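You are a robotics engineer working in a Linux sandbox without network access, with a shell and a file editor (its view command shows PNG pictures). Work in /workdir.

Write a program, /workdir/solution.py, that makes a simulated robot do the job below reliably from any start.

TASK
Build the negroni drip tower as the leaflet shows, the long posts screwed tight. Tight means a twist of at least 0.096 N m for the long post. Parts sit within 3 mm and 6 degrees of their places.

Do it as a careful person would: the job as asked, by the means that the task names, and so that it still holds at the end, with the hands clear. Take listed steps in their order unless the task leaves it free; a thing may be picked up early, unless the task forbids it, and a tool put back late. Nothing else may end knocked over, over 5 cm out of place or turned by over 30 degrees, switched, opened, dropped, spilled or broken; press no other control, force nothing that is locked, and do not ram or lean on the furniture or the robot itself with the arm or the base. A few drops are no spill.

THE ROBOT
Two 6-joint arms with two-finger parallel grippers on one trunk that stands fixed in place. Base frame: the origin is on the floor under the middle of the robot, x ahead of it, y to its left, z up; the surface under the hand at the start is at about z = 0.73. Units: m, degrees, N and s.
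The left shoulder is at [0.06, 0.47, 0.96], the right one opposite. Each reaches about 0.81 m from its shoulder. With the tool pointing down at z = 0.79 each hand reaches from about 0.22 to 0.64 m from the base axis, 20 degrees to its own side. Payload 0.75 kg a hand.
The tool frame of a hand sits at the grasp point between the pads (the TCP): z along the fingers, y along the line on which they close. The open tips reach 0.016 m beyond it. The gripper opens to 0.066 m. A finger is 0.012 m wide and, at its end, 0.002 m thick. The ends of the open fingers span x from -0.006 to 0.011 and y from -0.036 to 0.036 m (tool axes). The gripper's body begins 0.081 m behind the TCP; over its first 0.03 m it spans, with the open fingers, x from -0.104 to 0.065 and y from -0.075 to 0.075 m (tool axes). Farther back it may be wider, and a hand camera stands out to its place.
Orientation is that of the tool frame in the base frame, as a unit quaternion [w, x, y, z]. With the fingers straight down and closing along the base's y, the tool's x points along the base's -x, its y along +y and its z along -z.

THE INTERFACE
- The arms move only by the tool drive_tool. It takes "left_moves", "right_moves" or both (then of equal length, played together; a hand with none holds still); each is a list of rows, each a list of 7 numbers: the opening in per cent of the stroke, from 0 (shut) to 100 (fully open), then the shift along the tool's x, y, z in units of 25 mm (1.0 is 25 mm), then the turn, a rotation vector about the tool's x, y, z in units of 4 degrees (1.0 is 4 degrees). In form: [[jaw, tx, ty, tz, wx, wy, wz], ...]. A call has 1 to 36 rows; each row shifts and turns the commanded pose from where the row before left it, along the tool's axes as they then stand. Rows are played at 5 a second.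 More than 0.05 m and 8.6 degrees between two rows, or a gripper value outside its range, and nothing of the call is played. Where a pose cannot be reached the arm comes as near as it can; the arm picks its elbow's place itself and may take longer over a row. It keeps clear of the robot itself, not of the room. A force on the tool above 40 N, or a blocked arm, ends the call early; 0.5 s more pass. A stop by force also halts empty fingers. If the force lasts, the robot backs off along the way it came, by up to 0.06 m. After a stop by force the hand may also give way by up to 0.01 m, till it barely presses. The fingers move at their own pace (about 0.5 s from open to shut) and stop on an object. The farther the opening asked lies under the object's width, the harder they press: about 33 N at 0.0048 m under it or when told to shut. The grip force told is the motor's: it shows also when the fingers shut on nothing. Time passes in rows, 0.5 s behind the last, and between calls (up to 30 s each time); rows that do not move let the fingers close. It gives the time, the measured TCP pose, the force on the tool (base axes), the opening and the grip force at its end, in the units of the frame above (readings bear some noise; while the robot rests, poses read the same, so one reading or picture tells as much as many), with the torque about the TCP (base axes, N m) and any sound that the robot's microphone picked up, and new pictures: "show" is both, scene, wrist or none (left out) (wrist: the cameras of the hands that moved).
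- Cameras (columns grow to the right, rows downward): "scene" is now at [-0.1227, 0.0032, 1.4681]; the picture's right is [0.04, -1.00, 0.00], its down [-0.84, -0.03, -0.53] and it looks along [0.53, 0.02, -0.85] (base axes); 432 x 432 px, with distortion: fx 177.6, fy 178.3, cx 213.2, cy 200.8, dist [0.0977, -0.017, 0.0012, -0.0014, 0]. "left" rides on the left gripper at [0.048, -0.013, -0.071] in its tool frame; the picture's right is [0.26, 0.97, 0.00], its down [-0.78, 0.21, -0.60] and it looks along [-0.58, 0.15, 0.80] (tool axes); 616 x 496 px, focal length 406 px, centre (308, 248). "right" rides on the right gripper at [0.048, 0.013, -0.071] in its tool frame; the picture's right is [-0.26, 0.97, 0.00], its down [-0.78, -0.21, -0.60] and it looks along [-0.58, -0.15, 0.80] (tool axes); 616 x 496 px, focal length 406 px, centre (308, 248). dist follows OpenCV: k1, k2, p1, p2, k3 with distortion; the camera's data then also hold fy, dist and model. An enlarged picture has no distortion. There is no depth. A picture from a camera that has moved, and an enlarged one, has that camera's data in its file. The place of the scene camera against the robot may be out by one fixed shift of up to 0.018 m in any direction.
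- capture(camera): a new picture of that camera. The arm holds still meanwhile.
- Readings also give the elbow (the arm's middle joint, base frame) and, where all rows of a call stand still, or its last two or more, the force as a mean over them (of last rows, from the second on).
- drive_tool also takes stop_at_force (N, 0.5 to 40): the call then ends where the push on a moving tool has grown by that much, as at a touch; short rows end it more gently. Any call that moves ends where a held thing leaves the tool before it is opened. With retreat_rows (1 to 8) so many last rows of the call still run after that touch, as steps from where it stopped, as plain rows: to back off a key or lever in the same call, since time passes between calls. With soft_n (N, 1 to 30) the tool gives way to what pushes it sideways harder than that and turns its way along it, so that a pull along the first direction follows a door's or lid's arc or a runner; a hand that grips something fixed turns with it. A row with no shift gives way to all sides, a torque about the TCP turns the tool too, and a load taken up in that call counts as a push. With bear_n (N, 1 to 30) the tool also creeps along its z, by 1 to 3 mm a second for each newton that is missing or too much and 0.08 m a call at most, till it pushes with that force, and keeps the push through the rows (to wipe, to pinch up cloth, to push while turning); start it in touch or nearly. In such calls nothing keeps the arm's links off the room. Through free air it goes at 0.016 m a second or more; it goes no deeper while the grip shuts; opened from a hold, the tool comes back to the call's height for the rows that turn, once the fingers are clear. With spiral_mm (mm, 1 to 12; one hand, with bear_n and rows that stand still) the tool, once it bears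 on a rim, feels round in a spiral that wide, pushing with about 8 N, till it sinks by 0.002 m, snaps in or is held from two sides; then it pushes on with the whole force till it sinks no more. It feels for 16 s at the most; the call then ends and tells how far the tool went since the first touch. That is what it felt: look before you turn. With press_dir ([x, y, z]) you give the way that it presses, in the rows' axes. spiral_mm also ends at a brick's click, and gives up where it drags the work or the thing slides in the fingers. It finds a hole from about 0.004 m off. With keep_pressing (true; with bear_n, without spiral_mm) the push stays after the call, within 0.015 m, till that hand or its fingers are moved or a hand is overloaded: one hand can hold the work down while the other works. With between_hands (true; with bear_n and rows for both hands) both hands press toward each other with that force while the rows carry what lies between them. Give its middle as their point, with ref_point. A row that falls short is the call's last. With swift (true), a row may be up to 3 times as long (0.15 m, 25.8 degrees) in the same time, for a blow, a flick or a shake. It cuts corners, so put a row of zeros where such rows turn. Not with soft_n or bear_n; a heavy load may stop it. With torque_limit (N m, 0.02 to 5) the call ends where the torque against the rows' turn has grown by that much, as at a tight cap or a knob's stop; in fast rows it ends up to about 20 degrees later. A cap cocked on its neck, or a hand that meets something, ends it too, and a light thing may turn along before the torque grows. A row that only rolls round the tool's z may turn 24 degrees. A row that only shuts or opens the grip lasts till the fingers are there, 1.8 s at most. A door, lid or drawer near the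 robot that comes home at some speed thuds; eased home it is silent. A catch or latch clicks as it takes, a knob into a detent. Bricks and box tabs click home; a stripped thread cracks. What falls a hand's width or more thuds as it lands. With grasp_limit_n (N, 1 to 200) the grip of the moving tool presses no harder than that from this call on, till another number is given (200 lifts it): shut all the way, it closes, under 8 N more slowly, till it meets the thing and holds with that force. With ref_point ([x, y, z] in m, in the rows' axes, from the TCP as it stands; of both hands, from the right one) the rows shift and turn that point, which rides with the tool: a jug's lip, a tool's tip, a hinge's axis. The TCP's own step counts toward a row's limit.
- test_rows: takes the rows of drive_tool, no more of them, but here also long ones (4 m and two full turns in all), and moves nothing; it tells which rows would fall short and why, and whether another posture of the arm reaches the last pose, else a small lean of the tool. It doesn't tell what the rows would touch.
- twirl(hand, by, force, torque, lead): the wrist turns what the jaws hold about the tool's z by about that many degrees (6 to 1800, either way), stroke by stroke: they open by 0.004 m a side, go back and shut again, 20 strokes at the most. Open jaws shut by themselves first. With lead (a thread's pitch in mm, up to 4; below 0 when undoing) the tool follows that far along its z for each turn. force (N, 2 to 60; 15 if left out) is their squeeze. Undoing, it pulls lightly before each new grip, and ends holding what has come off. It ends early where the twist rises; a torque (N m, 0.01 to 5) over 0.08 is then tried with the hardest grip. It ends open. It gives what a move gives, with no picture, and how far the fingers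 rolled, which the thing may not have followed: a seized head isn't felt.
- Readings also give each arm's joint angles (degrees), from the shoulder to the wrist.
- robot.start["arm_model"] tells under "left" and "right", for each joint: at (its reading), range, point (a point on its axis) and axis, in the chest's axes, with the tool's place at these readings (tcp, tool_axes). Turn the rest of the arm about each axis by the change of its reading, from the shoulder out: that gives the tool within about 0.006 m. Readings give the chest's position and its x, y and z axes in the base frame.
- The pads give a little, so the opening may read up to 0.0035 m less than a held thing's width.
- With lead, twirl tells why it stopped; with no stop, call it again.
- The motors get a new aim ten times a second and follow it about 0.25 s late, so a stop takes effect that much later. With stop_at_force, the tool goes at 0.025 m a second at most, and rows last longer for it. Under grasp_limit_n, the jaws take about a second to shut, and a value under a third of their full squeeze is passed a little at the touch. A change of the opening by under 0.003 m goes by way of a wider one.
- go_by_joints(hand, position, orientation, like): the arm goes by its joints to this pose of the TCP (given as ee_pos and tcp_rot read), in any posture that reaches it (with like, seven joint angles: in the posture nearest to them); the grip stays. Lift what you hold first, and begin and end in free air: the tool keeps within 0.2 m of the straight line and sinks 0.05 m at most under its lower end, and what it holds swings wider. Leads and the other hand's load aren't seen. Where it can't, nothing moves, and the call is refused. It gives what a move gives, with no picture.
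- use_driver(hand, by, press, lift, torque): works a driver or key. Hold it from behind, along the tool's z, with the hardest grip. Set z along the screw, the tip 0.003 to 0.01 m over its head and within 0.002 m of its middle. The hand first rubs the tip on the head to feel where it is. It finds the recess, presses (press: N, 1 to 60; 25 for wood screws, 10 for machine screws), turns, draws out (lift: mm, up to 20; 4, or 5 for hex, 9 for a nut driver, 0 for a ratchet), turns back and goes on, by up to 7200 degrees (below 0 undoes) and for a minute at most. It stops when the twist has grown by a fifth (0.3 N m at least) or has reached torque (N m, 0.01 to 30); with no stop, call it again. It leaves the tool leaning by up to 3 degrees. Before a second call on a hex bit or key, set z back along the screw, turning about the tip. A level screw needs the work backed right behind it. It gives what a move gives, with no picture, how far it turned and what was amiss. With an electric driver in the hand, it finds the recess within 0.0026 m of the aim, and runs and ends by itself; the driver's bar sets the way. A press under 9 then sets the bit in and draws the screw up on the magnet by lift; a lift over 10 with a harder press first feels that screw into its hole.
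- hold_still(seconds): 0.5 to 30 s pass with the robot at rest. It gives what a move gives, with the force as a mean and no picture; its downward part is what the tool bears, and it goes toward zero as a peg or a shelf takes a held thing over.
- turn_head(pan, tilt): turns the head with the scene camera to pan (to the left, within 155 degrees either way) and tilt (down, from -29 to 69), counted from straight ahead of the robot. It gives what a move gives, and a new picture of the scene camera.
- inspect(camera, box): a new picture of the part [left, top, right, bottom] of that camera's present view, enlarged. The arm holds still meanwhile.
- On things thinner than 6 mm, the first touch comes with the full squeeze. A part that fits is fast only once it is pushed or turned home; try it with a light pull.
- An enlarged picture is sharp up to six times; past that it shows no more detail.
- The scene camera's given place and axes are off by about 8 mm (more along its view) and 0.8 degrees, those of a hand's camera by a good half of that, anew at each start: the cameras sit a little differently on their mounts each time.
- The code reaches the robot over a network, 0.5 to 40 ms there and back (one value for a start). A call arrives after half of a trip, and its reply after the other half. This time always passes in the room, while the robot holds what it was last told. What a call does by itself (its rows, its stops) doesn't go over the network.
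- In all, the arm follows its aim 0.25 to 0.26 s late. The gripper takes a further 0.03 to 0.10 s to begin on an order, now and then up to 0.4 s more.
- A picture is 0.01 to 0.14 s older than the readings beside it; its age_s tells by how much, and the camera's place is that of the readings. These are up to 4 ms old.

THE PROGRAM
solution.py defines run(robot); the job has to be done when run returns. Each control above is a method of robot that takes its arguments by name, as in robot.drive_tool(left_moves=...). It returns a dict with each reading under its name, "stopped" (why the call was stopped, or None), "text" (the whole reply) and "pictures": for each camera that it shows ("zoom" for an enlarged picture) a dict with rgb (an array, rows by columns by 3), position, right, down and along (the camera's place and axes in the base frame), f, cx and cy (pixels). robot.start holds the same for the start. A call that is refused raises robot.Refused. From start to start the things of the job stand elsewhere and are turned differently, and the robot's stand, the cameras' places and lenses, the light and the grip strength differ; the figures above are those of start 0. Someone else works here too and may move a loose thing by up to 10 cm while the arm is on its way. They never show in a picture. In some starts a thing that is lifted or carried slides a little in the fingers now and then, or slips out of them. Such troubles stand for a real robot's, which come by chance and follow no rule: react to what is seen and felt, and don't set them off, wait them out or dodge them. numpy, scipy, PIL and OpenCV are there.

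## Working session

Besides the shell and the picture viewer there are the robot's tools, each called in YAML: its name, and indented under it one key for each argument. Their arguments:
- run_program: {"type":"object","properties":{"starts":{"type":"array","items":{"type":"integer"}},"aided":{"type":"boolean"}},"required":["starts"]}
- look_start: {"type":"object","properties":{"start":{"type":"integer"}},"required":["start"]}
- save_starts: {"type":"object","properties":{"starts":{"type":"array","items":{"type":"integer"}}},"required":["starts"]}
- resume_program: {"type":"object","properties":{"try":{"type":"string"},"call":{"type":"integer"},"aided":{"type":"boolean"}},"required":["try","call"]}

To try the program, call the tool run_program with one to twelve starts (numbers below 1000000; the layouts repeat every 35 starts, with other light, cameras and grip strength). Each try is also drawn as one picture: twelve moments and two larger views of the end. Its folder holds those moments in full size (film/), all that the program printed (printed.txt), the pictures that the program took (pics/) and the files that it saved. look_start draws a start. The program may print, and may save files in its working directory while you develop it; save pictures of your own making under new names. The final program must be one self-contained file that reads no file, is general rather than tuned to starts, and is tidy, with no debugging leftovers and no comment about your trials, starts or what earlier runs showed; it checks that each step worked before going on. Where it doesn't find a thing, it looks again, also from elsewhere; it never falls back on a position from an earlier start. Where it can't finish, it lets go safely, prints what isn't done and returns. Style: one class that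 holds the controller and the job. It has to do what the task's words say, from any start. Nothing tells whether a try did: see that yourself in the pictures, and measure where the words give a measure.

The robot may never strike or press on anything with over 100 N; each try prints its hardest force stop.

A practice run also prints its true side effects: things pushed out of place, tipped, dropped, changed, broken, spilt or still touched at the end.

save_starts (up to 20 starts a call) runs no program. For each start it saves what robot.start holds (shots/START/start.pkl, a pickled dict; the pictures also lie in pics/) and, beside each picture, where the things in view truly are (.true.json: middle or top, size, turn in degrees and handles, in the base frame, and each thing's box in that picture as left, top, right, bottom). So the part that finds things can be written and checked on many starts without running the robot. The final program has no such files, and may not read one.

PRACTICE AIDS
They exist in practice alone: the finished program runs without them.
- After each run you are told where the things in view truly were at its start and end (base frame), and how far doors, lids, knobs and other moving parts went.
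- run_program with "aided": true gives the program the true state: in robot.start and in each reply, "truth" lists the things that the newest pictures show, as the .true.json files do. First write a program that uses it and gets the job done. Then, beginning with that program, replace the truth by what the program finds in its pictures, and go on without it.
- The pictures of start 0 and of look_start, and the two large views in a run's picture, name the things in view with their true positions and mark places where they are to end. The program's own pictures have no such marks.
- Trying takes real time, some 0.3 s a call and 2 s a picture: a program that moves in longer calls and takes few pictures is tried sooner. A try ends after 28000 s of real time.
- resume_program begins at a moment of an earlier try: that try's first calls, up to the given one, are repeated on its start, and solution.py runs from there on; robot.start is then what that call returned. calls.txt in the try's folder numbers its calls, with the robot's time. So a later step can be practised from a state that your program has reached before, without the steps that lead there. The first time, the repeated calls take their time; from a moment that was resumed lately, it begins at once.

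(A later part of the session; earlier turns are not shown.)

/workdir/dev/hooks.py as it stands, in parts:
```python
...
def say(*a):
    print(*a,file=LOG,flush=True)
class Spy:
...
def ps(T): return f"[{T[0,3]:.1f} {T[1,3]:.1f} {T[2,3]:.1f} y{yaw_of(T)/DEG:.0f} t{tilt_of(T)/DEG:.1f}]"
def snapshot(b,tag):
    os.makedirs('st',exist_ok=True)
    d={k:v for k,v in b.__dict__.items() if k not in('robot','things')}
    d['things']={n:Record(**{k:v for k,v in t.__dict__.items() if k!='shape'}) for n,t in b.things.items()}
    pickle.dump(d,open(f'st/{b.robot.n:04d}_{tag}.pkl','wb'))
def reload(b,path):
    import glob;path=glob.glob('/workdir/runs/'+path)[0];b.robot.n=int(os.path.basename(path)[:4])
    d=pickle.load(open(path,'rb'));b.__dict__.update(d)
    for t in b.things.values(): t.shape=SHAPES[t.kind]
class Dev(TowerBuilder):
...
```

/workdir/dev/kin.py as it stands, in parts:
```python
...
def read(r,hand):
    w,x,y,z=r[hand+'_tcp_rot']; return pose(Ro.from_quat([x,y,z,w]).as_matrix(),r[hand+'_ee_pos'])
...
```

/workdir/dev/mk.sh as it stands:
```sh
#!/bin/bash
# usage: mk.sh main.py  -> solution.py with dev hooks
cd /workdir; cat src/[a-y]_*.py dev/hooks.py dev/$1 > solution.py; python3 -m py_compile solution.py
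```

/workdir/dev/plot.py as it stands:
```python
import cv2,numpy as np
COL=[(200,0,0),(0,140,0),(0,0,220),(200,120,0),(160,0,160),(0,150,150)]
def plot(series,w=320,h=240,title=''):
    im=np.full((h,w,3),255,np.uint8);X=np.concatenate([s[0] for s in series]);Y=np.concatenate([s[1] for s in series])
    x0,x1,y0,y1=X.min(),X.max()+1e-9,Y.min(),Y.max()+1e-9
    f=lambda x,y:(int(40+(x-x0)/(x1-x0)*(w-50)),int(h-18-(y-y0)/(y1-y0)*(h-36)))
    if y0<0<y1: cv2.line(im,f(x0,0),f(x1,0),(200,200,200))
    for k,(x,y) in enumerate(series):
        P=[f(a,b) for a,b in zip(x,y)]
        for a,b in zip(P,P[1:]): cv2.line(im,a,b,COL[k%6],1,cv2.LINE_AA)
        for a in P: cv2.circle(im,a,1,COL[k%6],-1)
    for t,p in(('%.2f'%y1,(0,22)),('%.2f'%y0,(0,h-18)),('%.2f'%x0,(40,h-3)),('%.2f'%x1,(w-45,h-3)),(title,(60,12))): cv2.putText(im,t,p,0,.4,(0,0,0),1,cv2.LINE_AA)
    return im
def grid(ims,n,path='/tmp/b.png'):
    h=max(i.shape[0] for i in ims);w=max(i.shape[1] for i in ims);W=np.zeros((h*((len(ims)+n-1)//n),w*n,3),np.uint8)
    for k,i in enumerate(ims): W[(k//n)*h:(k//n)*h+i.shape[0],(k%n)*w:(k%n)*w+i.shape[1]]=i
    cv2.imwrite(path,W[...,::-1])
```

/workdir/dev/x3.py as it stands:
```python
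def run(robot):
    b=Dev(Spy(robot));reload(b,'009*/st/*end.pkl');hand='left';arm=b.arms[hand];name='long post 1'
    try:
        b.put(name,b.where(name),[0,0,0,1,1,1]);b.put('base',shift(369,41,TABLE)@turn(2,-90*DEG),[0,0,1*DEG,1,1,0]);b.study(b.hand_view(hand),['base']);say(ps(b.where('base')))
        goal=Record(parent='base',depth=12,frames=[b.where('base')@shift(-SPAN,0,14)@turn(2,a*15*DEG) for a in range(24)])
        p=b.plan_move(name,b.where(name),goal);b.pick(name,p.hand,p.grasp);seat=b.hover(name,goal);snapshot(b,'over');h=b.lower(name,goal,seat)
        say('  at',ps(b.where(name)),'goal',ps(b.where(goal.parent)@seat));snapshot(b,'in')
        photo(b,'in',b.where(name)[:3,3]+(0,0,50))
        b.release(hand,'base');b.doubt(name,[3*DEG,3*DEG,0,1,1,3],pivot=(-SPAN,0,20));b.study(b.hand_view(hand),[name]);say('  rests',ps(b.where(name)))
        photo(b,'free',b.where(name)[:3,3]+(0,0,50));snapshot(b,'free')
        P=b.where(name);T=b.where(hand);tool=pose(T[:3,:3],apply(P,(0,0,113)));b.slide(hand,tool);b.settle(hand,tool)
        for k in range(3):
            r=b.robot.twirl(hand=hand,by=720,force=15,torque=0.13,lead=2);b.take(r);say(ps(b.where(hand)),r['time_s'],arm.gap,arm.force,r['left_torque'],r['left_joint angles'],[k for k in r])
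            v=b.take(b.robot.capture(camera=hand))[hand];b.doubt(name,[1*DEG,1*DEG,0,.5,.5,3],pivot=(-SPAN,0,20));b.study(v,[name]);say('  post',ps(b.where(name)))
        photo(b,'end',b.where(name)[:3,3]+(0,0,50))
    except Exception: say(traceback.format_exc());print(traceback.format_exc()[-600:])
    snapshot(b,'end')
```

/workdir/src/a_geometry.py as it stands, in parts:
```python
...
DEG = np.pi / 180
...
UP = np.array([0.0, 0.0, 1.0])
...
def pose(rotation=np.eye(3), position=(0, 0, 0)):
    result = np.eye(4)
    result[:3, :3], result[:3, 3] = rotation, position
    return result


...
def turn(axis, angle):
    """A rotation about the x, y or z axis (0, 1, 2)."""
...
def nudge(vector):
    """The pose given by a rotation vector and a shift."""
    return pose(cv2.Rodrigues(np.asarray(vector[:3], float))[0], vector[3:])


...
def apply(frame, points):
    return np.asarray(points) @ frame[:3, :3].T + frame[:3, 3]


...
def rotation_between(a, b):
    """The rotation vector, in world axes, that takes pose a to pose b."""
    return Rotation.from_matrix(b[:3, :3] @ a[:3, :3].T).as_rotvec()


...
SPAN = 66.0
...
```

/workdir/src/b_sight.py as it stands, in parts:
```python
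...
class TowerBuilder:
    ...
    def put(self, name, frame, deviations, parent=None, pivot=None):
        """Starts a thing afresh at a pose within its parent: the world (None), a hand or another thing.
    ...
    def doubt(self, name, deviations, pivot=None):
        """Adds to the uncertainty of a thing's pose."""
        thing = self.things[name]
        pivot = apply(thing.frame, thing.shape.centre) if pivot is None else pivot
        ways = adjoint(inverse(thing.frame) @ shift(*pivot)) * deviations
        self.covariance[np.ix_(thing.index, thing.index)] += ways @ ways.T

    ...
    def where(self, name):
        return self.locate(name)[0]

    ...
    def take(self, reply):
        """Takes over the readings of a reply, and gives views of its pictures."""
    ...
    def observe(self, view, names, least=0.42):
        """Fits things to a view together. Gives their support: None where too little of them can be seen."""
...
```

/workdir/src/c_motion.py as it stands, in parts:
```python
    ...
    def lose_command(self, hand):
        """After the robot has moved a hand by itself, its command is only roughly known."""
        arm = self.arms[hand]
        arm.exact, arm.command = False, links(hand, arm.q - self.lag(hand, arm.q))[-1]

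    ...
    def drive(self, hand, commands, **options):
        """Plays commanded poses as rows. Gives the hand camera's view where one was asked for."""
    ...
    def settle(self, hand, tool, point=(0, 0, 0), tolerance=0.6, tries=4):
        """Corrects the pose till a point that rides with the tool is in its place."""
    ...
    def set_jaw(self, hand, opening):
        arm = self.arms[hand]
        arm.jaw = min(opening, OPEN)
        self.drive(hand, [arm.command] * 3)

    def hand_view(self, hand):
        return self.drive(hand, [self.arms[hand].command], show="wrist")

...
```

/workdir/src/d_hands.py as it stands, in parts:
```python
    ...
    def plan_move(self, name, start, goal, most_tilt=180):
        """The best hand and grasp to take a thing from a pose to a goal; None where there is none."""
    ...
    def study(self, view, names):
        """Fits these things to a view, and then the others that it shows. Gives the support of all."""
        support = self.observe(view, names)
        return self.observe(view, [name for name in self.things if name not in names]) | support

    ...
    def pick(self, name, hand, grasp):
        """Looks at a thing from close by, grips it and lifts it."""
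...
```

View /tmp/b.png

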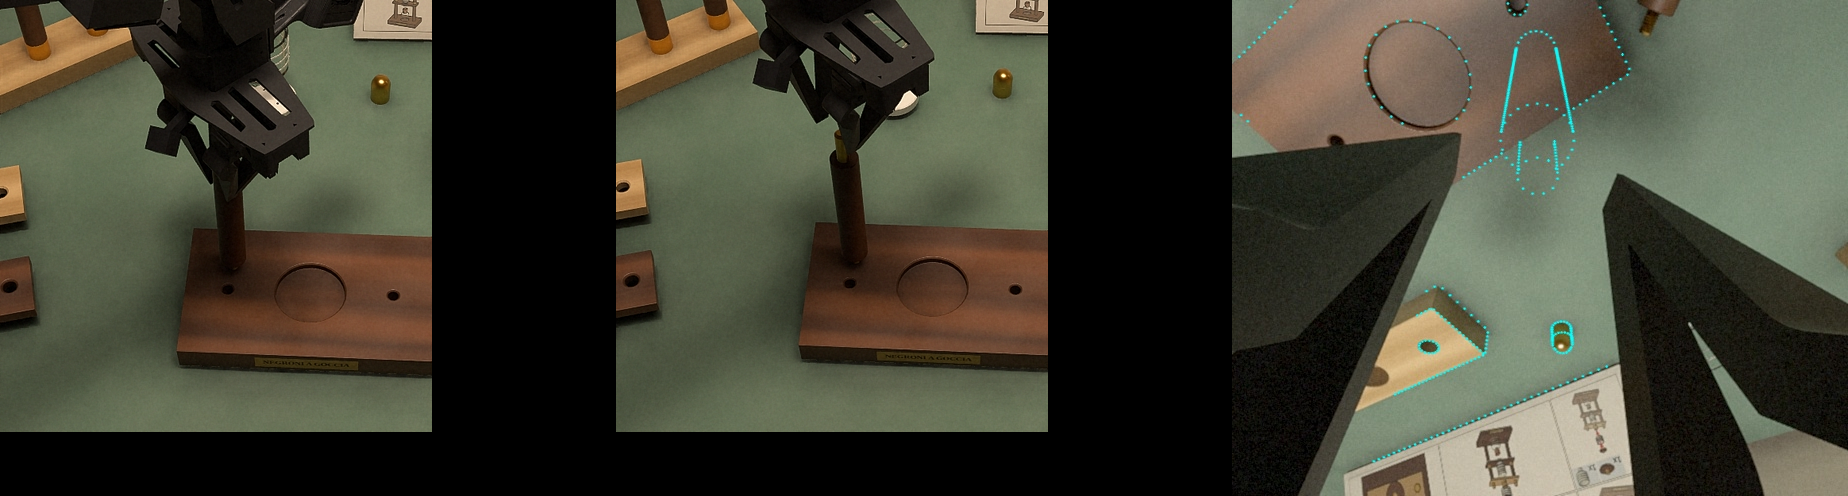

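```bash
cd /workdir; python3 - <<'E'
s=open('dev/x3.py').read()
s=s.replace("st/*end.pkl","st/0132*").replace("b.put(name,b.where(name),[0,0,0,1,1,1]);","").replace(";b.study(b.hand_view(hand),['base']);say(ps(b.where('base')))","")
s=s.replace("p=b.plan_move(name,b.where(name),goal);b.pick(name,p.hand,p.grasp);","")
open('dev/x3.py','w').write(s)
E
dev/mk.sh x3.py
```

```text
(no output)
```

resume_program:
  try: "009_start0"
  call: 132
  aided: true

```text
start 0: the program ran to its end; ended at 635 s after 29 calls; force stops 0; side effects: tower long0 is still touched; picture: runs/011_start0/film.png
truly, at the start (base frame, m): tower base middle [0.473, 0.101, 0.743], turned -85.0 degrees; short post middle [0.631, 0.309, 0.801], turned -54.0 degrees; short post middle [0.666, 0.26, 0.801], turned -54.0 degrees; finial middle [0.61, -0.011, 0.743], turned -127.0 degrees; dark shelf middle [0.347, 0.346, 0.749], turned -74.0 degrees; pale shelf middle [0.443, 0.374, 0.749], turned -74.0 degrees; flask middle [0.365, -0.161, 0.763], turned -113.0 degrees; copper funnel middle [0.337, 0.087, 0.746], turned 45.0 degrees; infusion chamber middle [0.458, -0.154, 0.758], turned -106.0 degrees; peel basket middle [0.343, -0.08, 0.748], turned 8.0 degrees; drip spreader middle [0.593, 0.09, 0.738], turned -141.0 degrees; drip valve middle [0.317, -0.379, 0.751], turned 86.0 degrees; reservoir middle [0.61, 0.1, 0.775], turned -167.0 degrees; reservoir lid middle [0.469, -0.413, 0.743], turned 72.0 degrees; long post middle [0.562, 0.406, 0.815], turned 126.0 degrees; long post middle [0.597, 0.358, 0.815], turned 126.0 degrees
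truly, at the end (base frame, m): tower base middle [0.369, 0.039, 0.743], turned -90.0 degrees; finial middle [0.381, -0.329, 0.743], turned 52.0 degrees; short post middle [0.666, 0.26, 0.801], turned -54.0 degrees; finial middle [0.61, -0.011, 0.743], turned -127.0 degrees; dark shelf middle [0.347, 0.346, 0.749], turned -74.0 degrees; pale shelf middle [0.443, 0.374, 0.749], turned -74.0 degrees; flask middle [0.365, -0.161, 0.763], turned -113.0 degrees; copper funnel middle [0.301, -0.289, 0.746], turned 120.0 degrees; infusion chamber middle [0.458, -0.154, 0.758], turned -106.0 degrees; peel basket middle [0.32, -0.228, 0.748], turned 0.0 degrees; drip spreader middle [0.593, 0.09, 0.738], turned -141.0 degrees; drip valve middle [0.317, -0.379, 0.751], turned 86.0 degrees; reservoir middle [0.61, 0.1, 0.775], turned -167.0 degrees; reservoir lid middle [0.469, -0.413, 0.743], turned 72.0 degrees; long post middle [0.369, 0.105, 0.822], turned 83.0 degrees; long post middle [0.596, 0.358, 0.815], turned 126.0 degrees
```

```bash
cd /workdir; d=$(ls -d runs/*|tail -1); cat $d/log.txt | cut -c1-500; python3 -c "
import sys;sys.path.insert(0,'dev')
from plot import *
import glob
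grid([cv2.imread(f)[...,::-1] for f in ['$d/in.png','$d/free.png','$d/end.png']+sorted(glob.glob('$d/ov/*'))[-6:]],3)"
```

```text
hover['long post 1'] call 132 t=356.2
check_grip['long post 1'] call 133 t=356.9
  see 133 left longpost1:0.90/0.9
  see 133 left longpost1:0.90/1.0
 =check_grip False
  go 134 l 23 q [49 29 82  2 70  5] err [-0.98  0.64 -2.87] 0.46 F [-5.   7.1  0.2] gap 19.4
lower['long post 1'] call 134 t=362.6
check_grip['long post 1'] call 135 t=363.3
  see 135 left longpost1:0.91/0.1
  see 135 left longpost1:0.96/0.2
 =check_grip False
  see 135 left base:0.98/0.3
  go 136 l 3 q [49 29 83  2 68  5] err [-0.59  1.21 -0.64] 0.69 F [ 0.3 -1.1  2.6] gap 19.4
check_grip['long post 1'] call 137 t=365.6
  see 137 left longpost1:0.91/0.0
  see 137 left longpost1:0.95/0.3
 =check_grip False
  see 137 left base:1.00/0.1
  go 138 l 1 q [49 30 84  2 67  5] err [ 0.86 -0.05 -1.16] 0.17 F [ 0.5 -2.   3. ] gap 19.4
  go 139 l 1 q [49 30 84  2 67  5] err [ 0.05  0.75 -1.06] 0.20 F [ 5.6 -7.4 -3.1] gap 19.4
  go 140 l 1 q [49 30 84  2 67  5] err [ 0.95 -0.95  1.94] 0.43 F [-0.8  0.7 -6. ] gap 19.4
  go 141 l 1 q [49 30 84  2 67  5] err [ 0.05 -0.05  0.34] 0.14 F [-1.1  0.6  0.6] gap 19.4
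  go 142 l 4 q [49 31 84  2 66  5] err [-0.95  0.53  0.95] 0.21 F [ 2.6 -2.3  6. ] gap 19.4
  go 143 l 4 q [49 31 85  2 64  5] err [-0.05  0.1   9.15] 0.25 F [-1.   1.  17.1] gap 19.4
 =lower 6.140342714834446
  at [369.0 106.8 750.1 y-45 t0.2] goal [368.8 107.0 744.0 y-45 t0.0]
release['left', 'base'] call 145 t=None
  go 147 l 8 q [49 27 80  2 73  5] err [ 1.19  1.09 -0.26] 0.40 F [ 1.  -1.3 -5.3] gap 35.5
  see 148 left longpost1:0.83/2.8
  see 148 left base:1.00/0.0 finial1:0.41/0.0 longblock:0.86/0.0 leaflet:0.97/0.3
  rests [367.9 107.5 747.6 y-45 t0.4]
  go 151 l 6 q [49 31 85  1 65  5] err [0.37 2.08 1.2 ] 0.26 F [ 0.8 -0.8  2.7] gap 35.5
  go 152 l 1 q [49 31 85  1 65  5] err [-0.44  0.61 -0.3 ] 0.07 F [-3.7  6.   0.7] gap 35.5
  go 153 l 1 q [49 31 85  1 65  5] err [-0.34  0.41 -0.2 ] 0.19 F [-4.8  5.8  1.6] gap 35.5
  call 154 twirl | fingers rolled: 271.0 | strokes: 6
[367.8 103.4 849.5 y-36 t178.1] 472.7 65.9 [0.  0.8 1.2] [-0.16, -0.08, 0.01] [49.7, 32.0, 0.0, 84.3, 0.6, 64.1, -164.8] ['stopped', 'text', 'time_s', 'left_ee_pos', 'left_tcp_rot', 'left_force', 'left_mean force', 'left_torque', 'left_finger_gap', 'left_finger_force', 'left_joint angles', 'left_elbow', 'right_ee_pos', 'right_tcp_rot', 'right_force', 'right_mean force', 'right_torque', 'right_finger_gap', 'right_finger_force', 'right_joint angles', 'right_elbow', 'chest position', 'chest axes', 
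  see 155 left longpost1:0.88/1.7
  see 155 left base:0.71/0.3
  post [368.7 106.6 746.8 y-45 t0.8]
  call 156 twirl | fingers rolled: 241.0 | strokes: 5
[367.7 103.9 832.2 y-22 t177.2] 560.6 66.0 [-2.4  3.   1.3] [-0.18, -0.08, 0.02] [49.8, 34.4, 0.0, 83.8, 0.3, 63.4, -150.8] ['stopped', 'text', 'time_s', 'left_ee_pos', 'left_tcp_rot', 'left_force', 'left_mean force', 'left_torque', 'left_finger_gap', 'left_finger_force', 'left_joint angles', 'left_elbow', 'right_ee_pos', 'right_tcp_rot', 'right_force', 'right_mean force', 'right_torque', 'right_finger_gap', 'right_finger_force', 'right_joint angles', 'right_elbow', 'chest position', 'chest axes
  see 157 left longpost1:0.93/1.3
  see 157 left base:0.55/0.1
  post [369.1 106.1 745.8 y-45 t0.3]
  call 158 twirl | fingers rolled: 166.0 | strokes: 5
[368.4 102.1 818.9 y-14 t176.2] 634.9 66.0 [1.2 0.  3.8] [-0.02, 0.1, 0.03] [50.4, 36.2, 0.0, 83.4, -1.1, 62.5, -141.8] ['stopped', 'text', 'time_s', 'left_ee_pos', 'left_tcp_rot', 'left_force', 'left_mean force', 'left_torque', 'left_finger_gap', 'left_finger_force', 'left_joint angles', 'left_elbow', 'right_ee_pos', 'right_tcp_rot', 'right_force', 'right_mean force', 'right_torque', 'right_finger_gap', 'right_finger_force', 'right_joint angles', 'right_elbow', 'chest position', 'chest axes', '
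  see 159 left longpost1:0.97/0.6
  see 159 left base:0.41/0.0
  post [368.9 105.6 746.2 y-45 t0.6]
```

View /tmp/b.png

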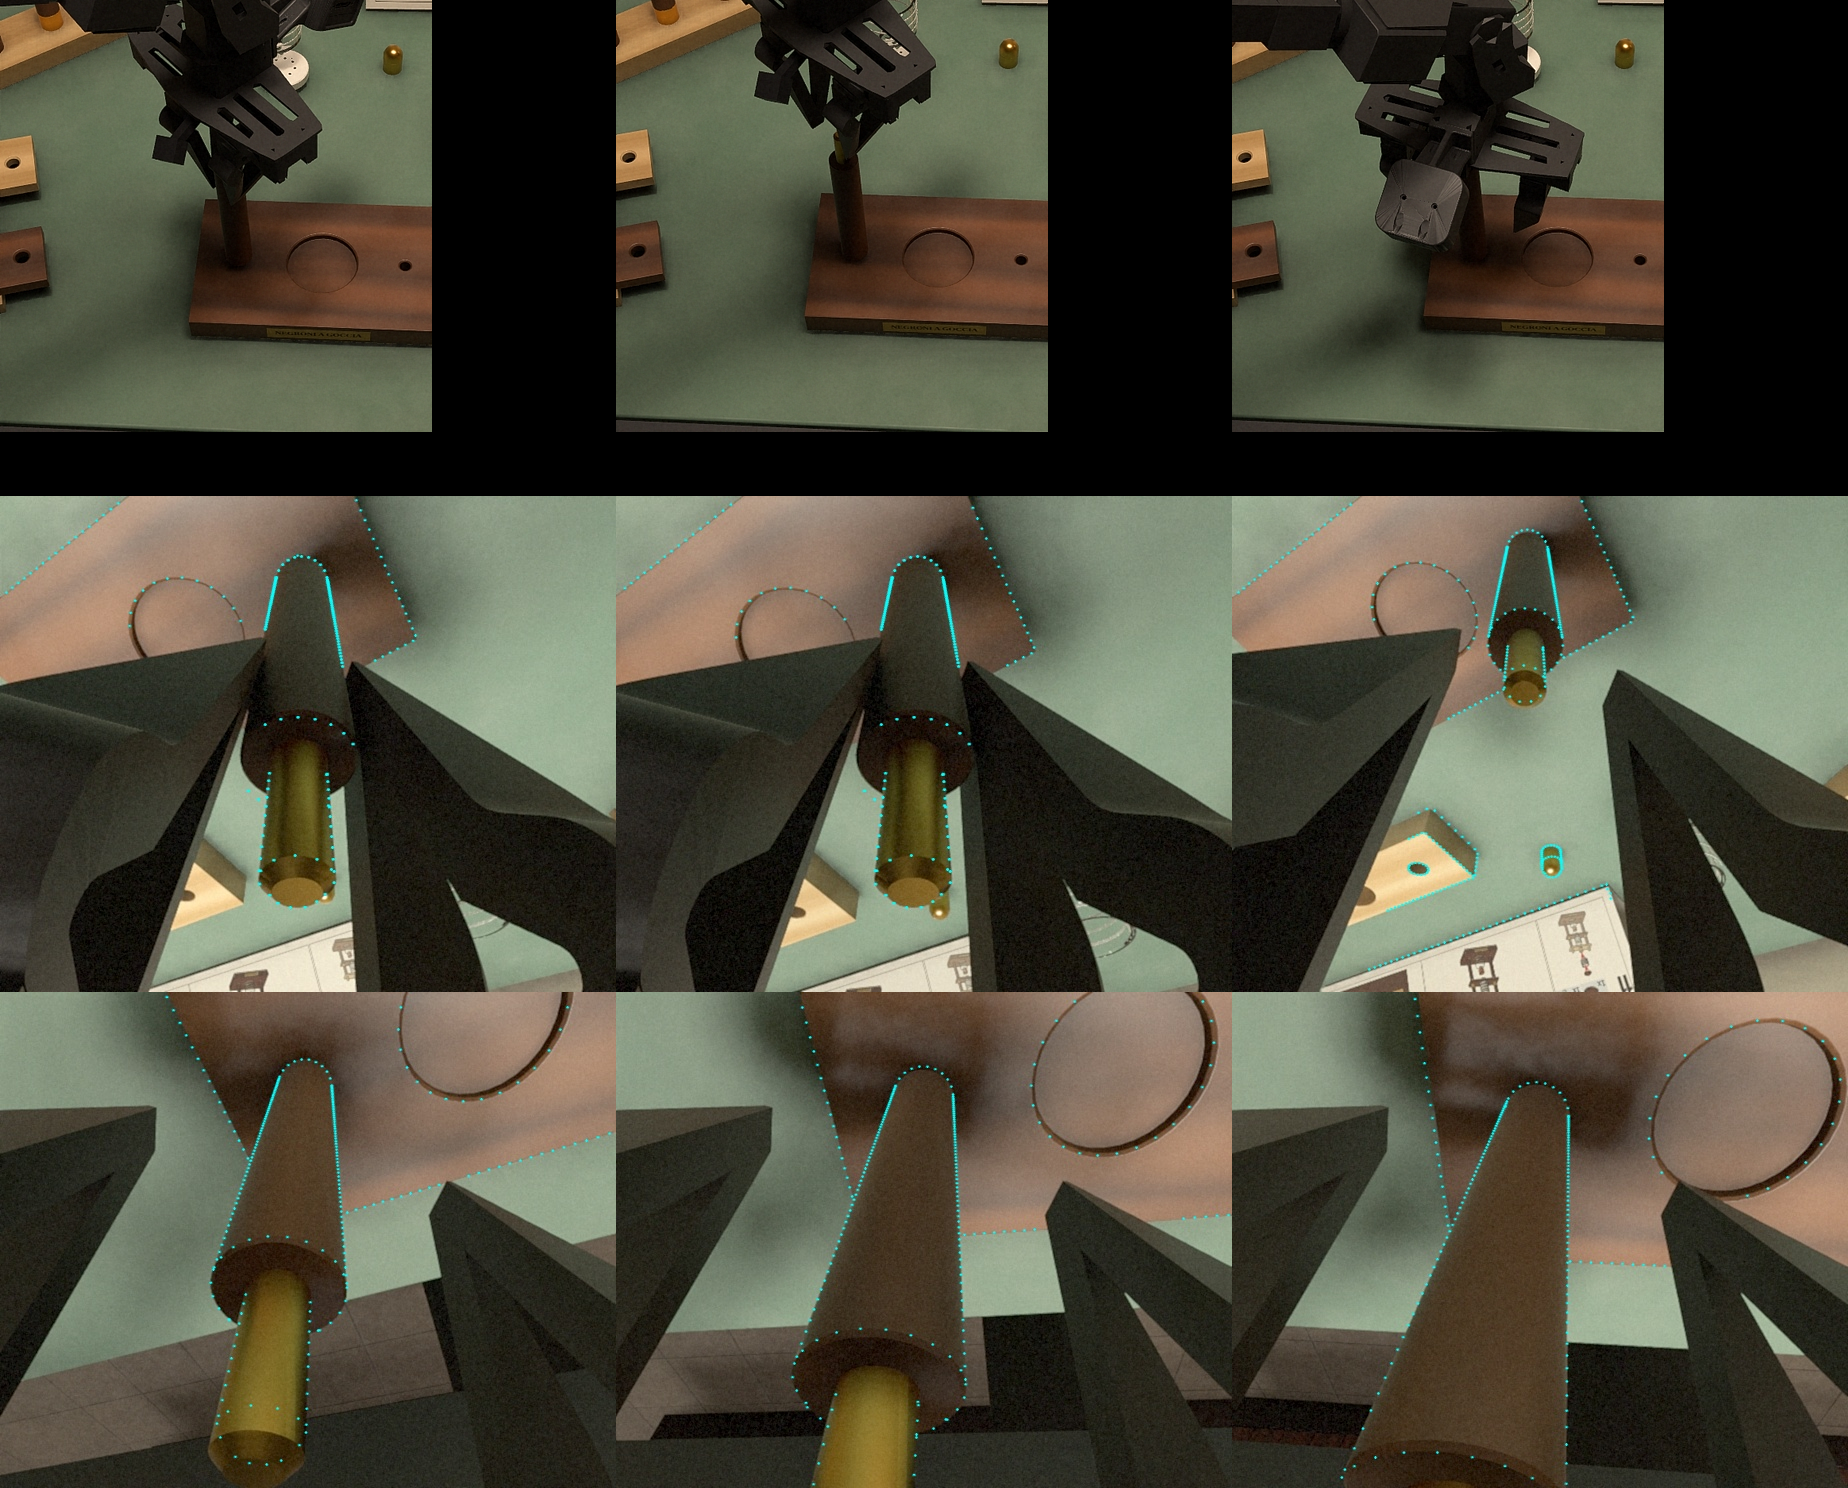

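```bash
cd /workdir; cat > dev/x4.py <<'E'
def run(robot):
    b=Dev(Spy(robot));reload(b,'011*/st/*free*');b.robot.n=153;b.take(robot.start);hand='left';arm=b.arms[hand];name='long post 1';b.lose_command(hand)
    def tq(): return np.array(b.robot.last['left_torque'])@arm.read[:3,2]
    def roll(a,step=23.5,**k):
        n=int(abs(a)/step)+1;b.drive(hand,[arm.command@turn(2,a*DEG*(i+1)/n) for i in range(n)]+[arm.command@turn(2,a*DEG)],**k)
        say('roll %.0f q5 %.1f lag %.2f tq %.3f'%(a,arm.q[5]/DEG,rotation_between(arm.read,arm.command)@arm.read[:3,2]/DEG,tq()),'F',arm.force,'gap %.1f sq %.1f'%(arm.gap,arm.squeeze),ps(b.where(hand)),b.robot.last['time_s'])
    def look():
        b.doubt(name,[.5*DEG,.5*DEG,0,.3,.3,2],pivot=(-SPAN,0,20));b.doubt('base',[0,0,2*DEG,1,1,0]);v=b.hand_view(hand);b.observe(v,['base',name]);say('  post',ps(b.where(name)),'base',ps(b.where('base')))
    try:
        for k,f in enumerate((6,6,6,6,6,6,6,10,15,25)):
            b.set_jaw(hand,36);roll(arm.q[5]/DEG-150);look()
            T=b.where(hand);tool=pose(nudge([*np.cross(T[:3,2],-UP),0,0,0])[:3,:3]@T[:3,:3],apply(b.where('base'),(-SPAN,0,14+113)));b.settle(hand,tool,tolerance=.8)
            arm.jaw=0;b.drive(hand,[arm.command]*3,grasp_limit_n=f)
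            if k<7:
                for i in range(3): roll(100)
            else:
                for i in range(8): roll(1 if i<5 else 3)
        b.set_jaw(hand,36);look()
    except Exception: say(traceback.format_exc());print(traceback.format_exc()[-600:])
    snapshot(b,'end')
E
dev/mk.sh x4.py
```

```text
(no output)
```

resume_program:
  try: "011_start0"
  call: 153
  aided: true

```text
start 0: the program ran to its end; ended at 549 s after 127 calls; force stops 0; side effects: none; picture: runs/012_start0/film.png
truly, at the start (base frame, m): tower base middle [0.473, 0.101, 0.743], turned -85.0 degrees; short post middle [0.631, 0.309, 0.801], turned -54.0 degrees; short post middle [0.666, 0.26, 0.801], turned -54.0 degrees; finial middle [0.61, -0.011, 0.743], turned -127.0 degrees; dark shelf middle [0.347, 0.346, 0.749], turned -74.0 degrees; pale shelf middle [0.443, 0.374, 0.749], turned -74.0 degrees; flask middle [0.365, -0.161, 0.763], turned -113.0 degrees; copper funnel middle [0.337, 0.087, 0.746], turned 45.0 degrees; infusion chamber middle [0.458, -0.154, 0.758], turned -106.0 degrees; peel basket middle [0.343, -0.08, 0.748], turned 8.0 degrees; drip spreader middle [0.593, 0.09, 0.738], turned -141.0 degrees; drip valve middle [0.317, -0.379, 0.751], turned 86.0 degrees; reservoir middle [0.61, 0.1, 0.775], turned -167.0 degrees; reservoir lid middle [0.469, -0.413, 0.743], turned 72.0 degrees; long post middle [0.562, 0.406, 0.815], turned 126.0 degrees; long post middle [0.597, 0.358, 0.815], turned 126.0 degrees
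truly, at the end (base frame, m): tower base middle [0.365, 0.046, 0.743], turned -88.0 degrees; finial middle [0.381, -0.329, 0.743], turned 52.0 degrees; dark shelf middle [0.347, 0.346, 0.749], turned -74.0 degrees; pale shelf middle [0.443, 0.374, 0.749], turned -74.0 degrees; flask middle [0.365, -0.161, 0.763], turned -113.0 degrees; copper funnel middle [0.301, -0.289, 0.746], turned 120.0 degrees; infusion chamber middle [0.458, -0.154, 0.758], turned -106.0 degrees; peel basket middle [0.32, -0.228, 0.748], turned 0.0 degrees; drip spreader middle [0.593, 0.09, 0.738], turned -141.0 degrees; drip valve middle [0.317, -0.379, 0.751], turned 86.0 degrees; reservoir middle [0.61, 0.1, 0.775], turned -167.0 degrees; reservoir lid middle [0.469, -0.413, 0.743], turned 72.0 degrees; long post middle [0.363, 0.112, 0.819], turned 88.0 degrees; long post middle [0.596, 0.358, 0.815], turned 126.0 degrees; shelf rest middle [0.395, 0.36, 0.737], turned -74.0 degrees; post block middle [0.614, 0.333, 0.747], turned -54.0 degrees
```

```bash
cd /workdir; d=$(ls -d runs/*|tail -1); grep -v "^  go\|^  see" $d/log.txt | cut -c1-200
```

```text
roll -145 q5 150.0 lag 0.10 tq -0.026 F [-6.9  7.2 -0.7] gap 35.5 sq 0.1 [370.0 106.3 860.3 y-80 t178.6] 384.3
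  post [368.6 107.0 747.9 y-45 t0.4] base [368.6 41.1 730.0 y-90 t0.0]
roll 100 q5 49.4 lag 1.06 tq -0.050 F [ 1.7 -1.8  0.7] gap 20.2 sq 8.2 [369.5 108.0 854.1 y-179 t179.9] 392.8
roll 100 q5 -51.0 lag 0.50 tq -0.032 F [-0.1  0.7  0.5] gap 20.2 sq 8.1 [367.5 107.1 853.8 y80 t179.7] 394.5
roll 100 q5 -150.7 lag 0.59 tq -0.038 F [-2.6  1.5  0.6] gap 20.2 sq 7.9 [366.7 108.3 853.5 y-20 t179.5] 396.2
roll -301 q5 150.0 lag 0.03 tq 0.012 F [-4.3  5.2  1.1] gap 36.1 sq 0.0 [366.9 108.8 853.1 y-79 t179.5] 400.8
  post [367.8 107.7 746.9 y-44 t0.2] base [368.0 42.1 730.0 y-89 t0.0]
roll 100 q5 50.9 lag 1.26 tq -0.067 F [ 1.9 -1.8 -0.3] gap 20.2 sq 7.8 [369.3 109.2 852.2 y-178 t179.8] 409.5
roll 100 q5 -49.2 lag 0.80 tq -0.054 F [ 3.6 -5.2  0.1] gap 20.2 sq 7.6 [365.8 107.3 852.2 y82 t179.7] 411.2
roll 100 q5 -149.3 lag 0.70 tq -0.010 F [0.6 0.6 0.5] gap 20.2 sq 8.0 [364.5 109.9 851.8 y-18 t179.2] 412.9
roll -300 q5 149.7 lag -0.04 tq 0.011 F [ 2.7 -4.4 -0.7] gap 36.1 sq 0.1 [365.3 110.1 852.4 y-79 t179.2] 417.6
  post [366.5 108.8 745.7 y-43 t0.1] base [367.1 43.3 730.0 y-89 t0.0]
roll 100 q5 50.5 lag 0.88 tq -0.068 F [-2.8  3.4  0.2] gap 20.2 sq 8.1 [366.7 109.2 853.2 y-179 t179.8] 426.2
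roll 100 q5 -49.6 lag 0.73 tq -0.004 F [-0.1  0.4 -0.4] gap 20.2 sq 7.7 [366.2 108.9 853.2 y81 t179.7] 427.9
roll 100 q5 -149.3 lag 1.10 tq -0.057 F [ 2.3 -3.5  0.9] gap 20.2 sq 8.2 [366.1 109.2 853.2 y-18 t179.6] 429.6
roll -299 q5 149.4 lag 0.48 tq 0.018 F [ 1.  -1.3 -2.1] gap 36.1 sq 0.2 [366.7 108.9 854.7 y-80 t179.8] 434.3
  post [366.6 108.4 744.9 y-43 t0.1] base [367.1 43.2 730.0 y-89 t0.0]
roll 100 q5 50.1 lag 0.83 tq -0.060 F [-2.2  3.1 -0.3] gap 20.2 sq 6.6 [366.3 109.2 854.7 y-179 t179.7] 442.7
roll 100 q5 -50.2 lag 0.61 tq -0.074 F [ 2.7 -3.2  1.6] gap 20.2 sq 6.5 [366.3 108.9 854.9 y81 t179.8] 444.4
roll 100 q5 -150.1 lag 0.60 tq -0.020 F [-1.6  2.5 -0.1] gap 20.2 sq 6.3 [366.1 109.1 854.9 y-19 t179.5] 446.1
roll -300 q5 149.8 lag 0.15 tq -0.019 F [ 2.5 -3.4 -0.9] gap 36.2 sq 0.1 [367.3 108.5 855.4 y-80 t179.7] 450.8
  post [366.6 108.4 743.7 y-43 t0.1] base [367.2 43.2 730.0 y-89 t0.0]
roll 100 q5 50.2 lag 0.92 tq -0.058 F [ 2.2 -1.6  0.1] gap 20.3 sq 5.0 [366.0 109.1 854.8 y-179 t179.9] 459.4
roll 100 q5 -49.4 lag 1.28 tq -0.061 F [-2.5  3.8 -0.5] gap 20.3 sq 5.0 [366.0 109.2 854.6 y81 t179.8] 461.1
roll 100 q5 -149.9 lag 0.80 tq 0.019 F [ 0.8 -0.5 -0.2] gap 20.3 sq 5.2 [365.9 109.3 854.6 y-19 t179.7] 462.8
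roll -300 q5 149.8 lag 0.27 tq 0.023 F [-1.8  1.  -0.8] gap 36.2 sq 0.0 [365.4 108.1 855.4 y-79 t179.9] 467.7
  post [366.5 108.4 742.9 y-43 t0.1] base [367.1 43.3 730.0 y-89 t0.0]
roll 100 q5 50.5 lag 1.03 tq -0.071 F [-1.8  1.1  0.1] gap 20.4 sq 6.2 [367.2 109.6 854.3 y-178 t179.6] 476.3
roll 100 q5 -49.5 lag 0.93 tq -0.058 F [-1.3  0.2 -0.1] gap 20.3 sq 5.3 [365.8 109.5 854.7 y81 t180.0] 478.0
roll 100 q5 -149.5 lag 1.03 tq -0.093 F [ 0.1  1.1 -0.8] gap 20.4 sq 6.3 [365.9 109.5 854.7 y-18 t179.9] 479.7
roll -300 q5 149.2 lag -0.05 tq 0.067 F [-1.2  1.2 -2. ] gap 36.4 sq 0.1 [366.3 110.0 855.1 y-80 t179.8] 484.4
  post [366.0 108.8 743.1 y-43 t0.0] base [366.7 43.6 730.0 y-89 t0.0]
roll 100 q5 49.3 lag 0.75 tq -0.060 F [ 0.9 -0.8  0.6] gap 20.4 sq 5.9 [366.5 110.8 854.6 y-179 t179.9] 493.0
roll 100 q5 -50.4 lag 0.88 tq -0.113 F [ 4.8 -5.4  1.6] gap 20.3 sq 5.8 [364.2 110.2 854.1 y81 t179.7] 494.7
roll 100 q5 -150.2 lag 0.98 tq -0.078 F [ 1.  -1.5 -0.2] gap 20.4 sq 6.0 [364.1 111.1 853.3 y-19 t179.6] 496.4
roll -301 q5 149.2 lag -0.16 tq 0.013 F [ 0.9 -1.4 -0.4] gap 36.4 sq 0.1 [363.8 111.4 853.7 y-80 t179.5] 501.1
  post [364.7 110.1 742.8 y-43 t0.1] base [366.0 44.9 730.0 y-88 t0.0]
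roll 1 q5 149.1 lag 1.28 tq -0.043 F [ 2.3 -1.4  0.4] gap 20.0 sq 8.5 [363.6 113.7 851.3 y-80 t179.4] 508.7
roll 1 q5 147.8 lag 0.97 tq -0.070 F [ 1.5 -1.2  0.4] gap 20.0 sq 9.1 [363.7 113.8 851.4 y-81 t179.4] 509.6
roll 1 q5 147.1 lag 1.24 tq -0.073 F [ 2.1 -2.   0.8] gap 20.0 sq 9.2 [363.7 113.8 851.4 y-82 t179.4] 510.5
roll 1 q5 146.0 lag 1.18 tq -0.022 F [ 1.7 -1.7 -0.2] gap 20.2 sq 8.8 [363.8 113.9 851.5 y-83 t179.5] 511.4
roll 1 q5 145.1 lag 1.21 tq -0.072 F [ 1.7 -0.3 -0.2] gap 20.2 sq 8.5 [363.8 113.9 851.5 y-84 t179.5] 512.4
roll 3 q5 142.0 lag 1.12 tq -0.098 F [ 1.5  0.5 -0.4] gap 20.2 sq 8.7 [364.0 114.0 851.6 y-87 t179.4] 513.3
roll 3 q5 138.8 lag 1.04 tq -0.007 F [ 0.1 -0.8  0.1] gap 20.2 sq 9.5 [364.1 114.2 851.6 y-90 t179.5] 514.2
roll 3 q5 135.7 lag 0.96 tq -0.046 F [ 0.9 -1.  -0.7] gap 20.2 sq 9.2 [364.4 114.2 851.5 y-93 t179.4] 515.1
roll -14 q5 149.8 lag 0.35 tq -0.017 F [ 1.4 -1.9 -1.1] gap 36.1 sq 0.1 [363.4 112.9 852.1 y-79 t179.6] 517.5
  post [364.4 110.1 742.9 y-42 t0.2] base [365.7 45.0 730.0 y-88 t0.0]
roll 1 q5 149.7 lag 1.19 tq -0.119 F [-3.4  3.7  0. ] gap 19.9 sq 12.3 [363.6 112.1 854.2 y-79 t179.5] 524.9
roll 1 q5 148.9 lag 1.45 tq -0.140 F [-2.6  3.9  0.1] gap 19.8 sq 16.6 [363.6 112.2 854.2 y-80 t179.6] 525.8
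roll 1 q5 148.0 lag 1.56 tq -0.119 F [-3.4  4.  -0.3] gap 19.8 sq 16.8 [363.6 112.2 854.3 y-81 t179.4] 526.7
roll 1 q5 147.0 lag 1.50 tq -0.121 F [-3.3  3.6  0.7] gap 19.8 sq 15.4 [363.6 112.2 854.3 y-82 t179.4] 527.7
roll 1 q5 145.9 lag 1.53 tq -0.119 F [-3.5  3.9  0.6] gap 19.8 sq 16.1 [363.7 112.2 854.4 y-83 t179.5] 528.6
roll 3 q5 142.7 lag 1.36 tq -0.100 F [-1.8  3.9 -0.5] gap 19.9 sq 16.5 [363.8 112.3 854.5 y-86 t179.4] 529.5
roll 3 q5 139.7 lag 1.28 tq -0.111 F [-3.6  5.1  0.1] gap 19.9 sq 16.5 [363.7 112.6 854.6 y-89 t179.4] 530.4
roll 3 q5 136.5 lag 1.04 tq -0.039 F [-3.3  3.7 -0.5] gap 19.8 sq 16.2 [364.0 112.1 854.6 y-92 t179.5] 531.3
roll -14 q5 149.3 lag 0.02 tq -0.002 F [-2.5  1.4 -2.3] gap 35.8 sq 0.1 [364.2 111.2 855.0 y-79 t179.5] 533.6
  post [364.0 110.3 742.9 y-42 t0.1] base [365.5 45.1 730.0 y-88 t0.0]
roll 1 q5 149.9 lag 1.37 tq -0.068 F [-0.7  2.6 -0.4] gap 19.6 sq 22.7 [363.2 111.7 854.2 y-79 t179.6] 540.6
roll 1 q5 149.3 lag 1.73 tq -0.188 F [-1.8  3.  -0.9] gap 19.6 sq 23.0 [363.1 111.7 854.2 y-80 t179.6] 541.5
roll 1 q5 148.1 lag 1.68 tq -0.149 F [-3.   5.4 -2. ] gap 19.7 sq 23.0 [362.9 111.9 854.2 y-81 t179.4] 542.4
roll 1 q5 147.5 lag 2.11 tq -0.179 F [-3.5  3.3 -1.8] gap 19.7 sq 22.4 [362.8 111.9 854.3 y-81 t179.4] 543.4
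roll 1 q5 146.7 lag 2.21 tq -0.245 F [ 0.6  0.2 -0.3] gap 19.7 sq 23.0 [362.7 112.0 854.3 y-82 t179.3] 544.3
roll 3 q5 143.5 lag 2.04 tq -0.168 F [-3.9  4.  -1.1] gap 19.7 sq 23.1 [362.8 111.9 854.3 y-86 t179.3] 545.2
roll 3 q5 140.2 lag 1.71 tq -0.162 F [ 2.6 -2.6 -0.3] gap 19.7 sq 23.5 [363.0 111.5 854.3 y-89 t179.5] 546.1
roll 3 q5 137.2 lag 1.72 tq -0.179 F [ 2.5 -1.9 -1.2] gap 19.7 sq 22.6 [362.8 112.0 854.4 y-92 t179.3] 547.0
  post [363.0 110.5 742.5 y-42 t0.2] base [365.0 45.4 730.0 y-88 t0.0]
```

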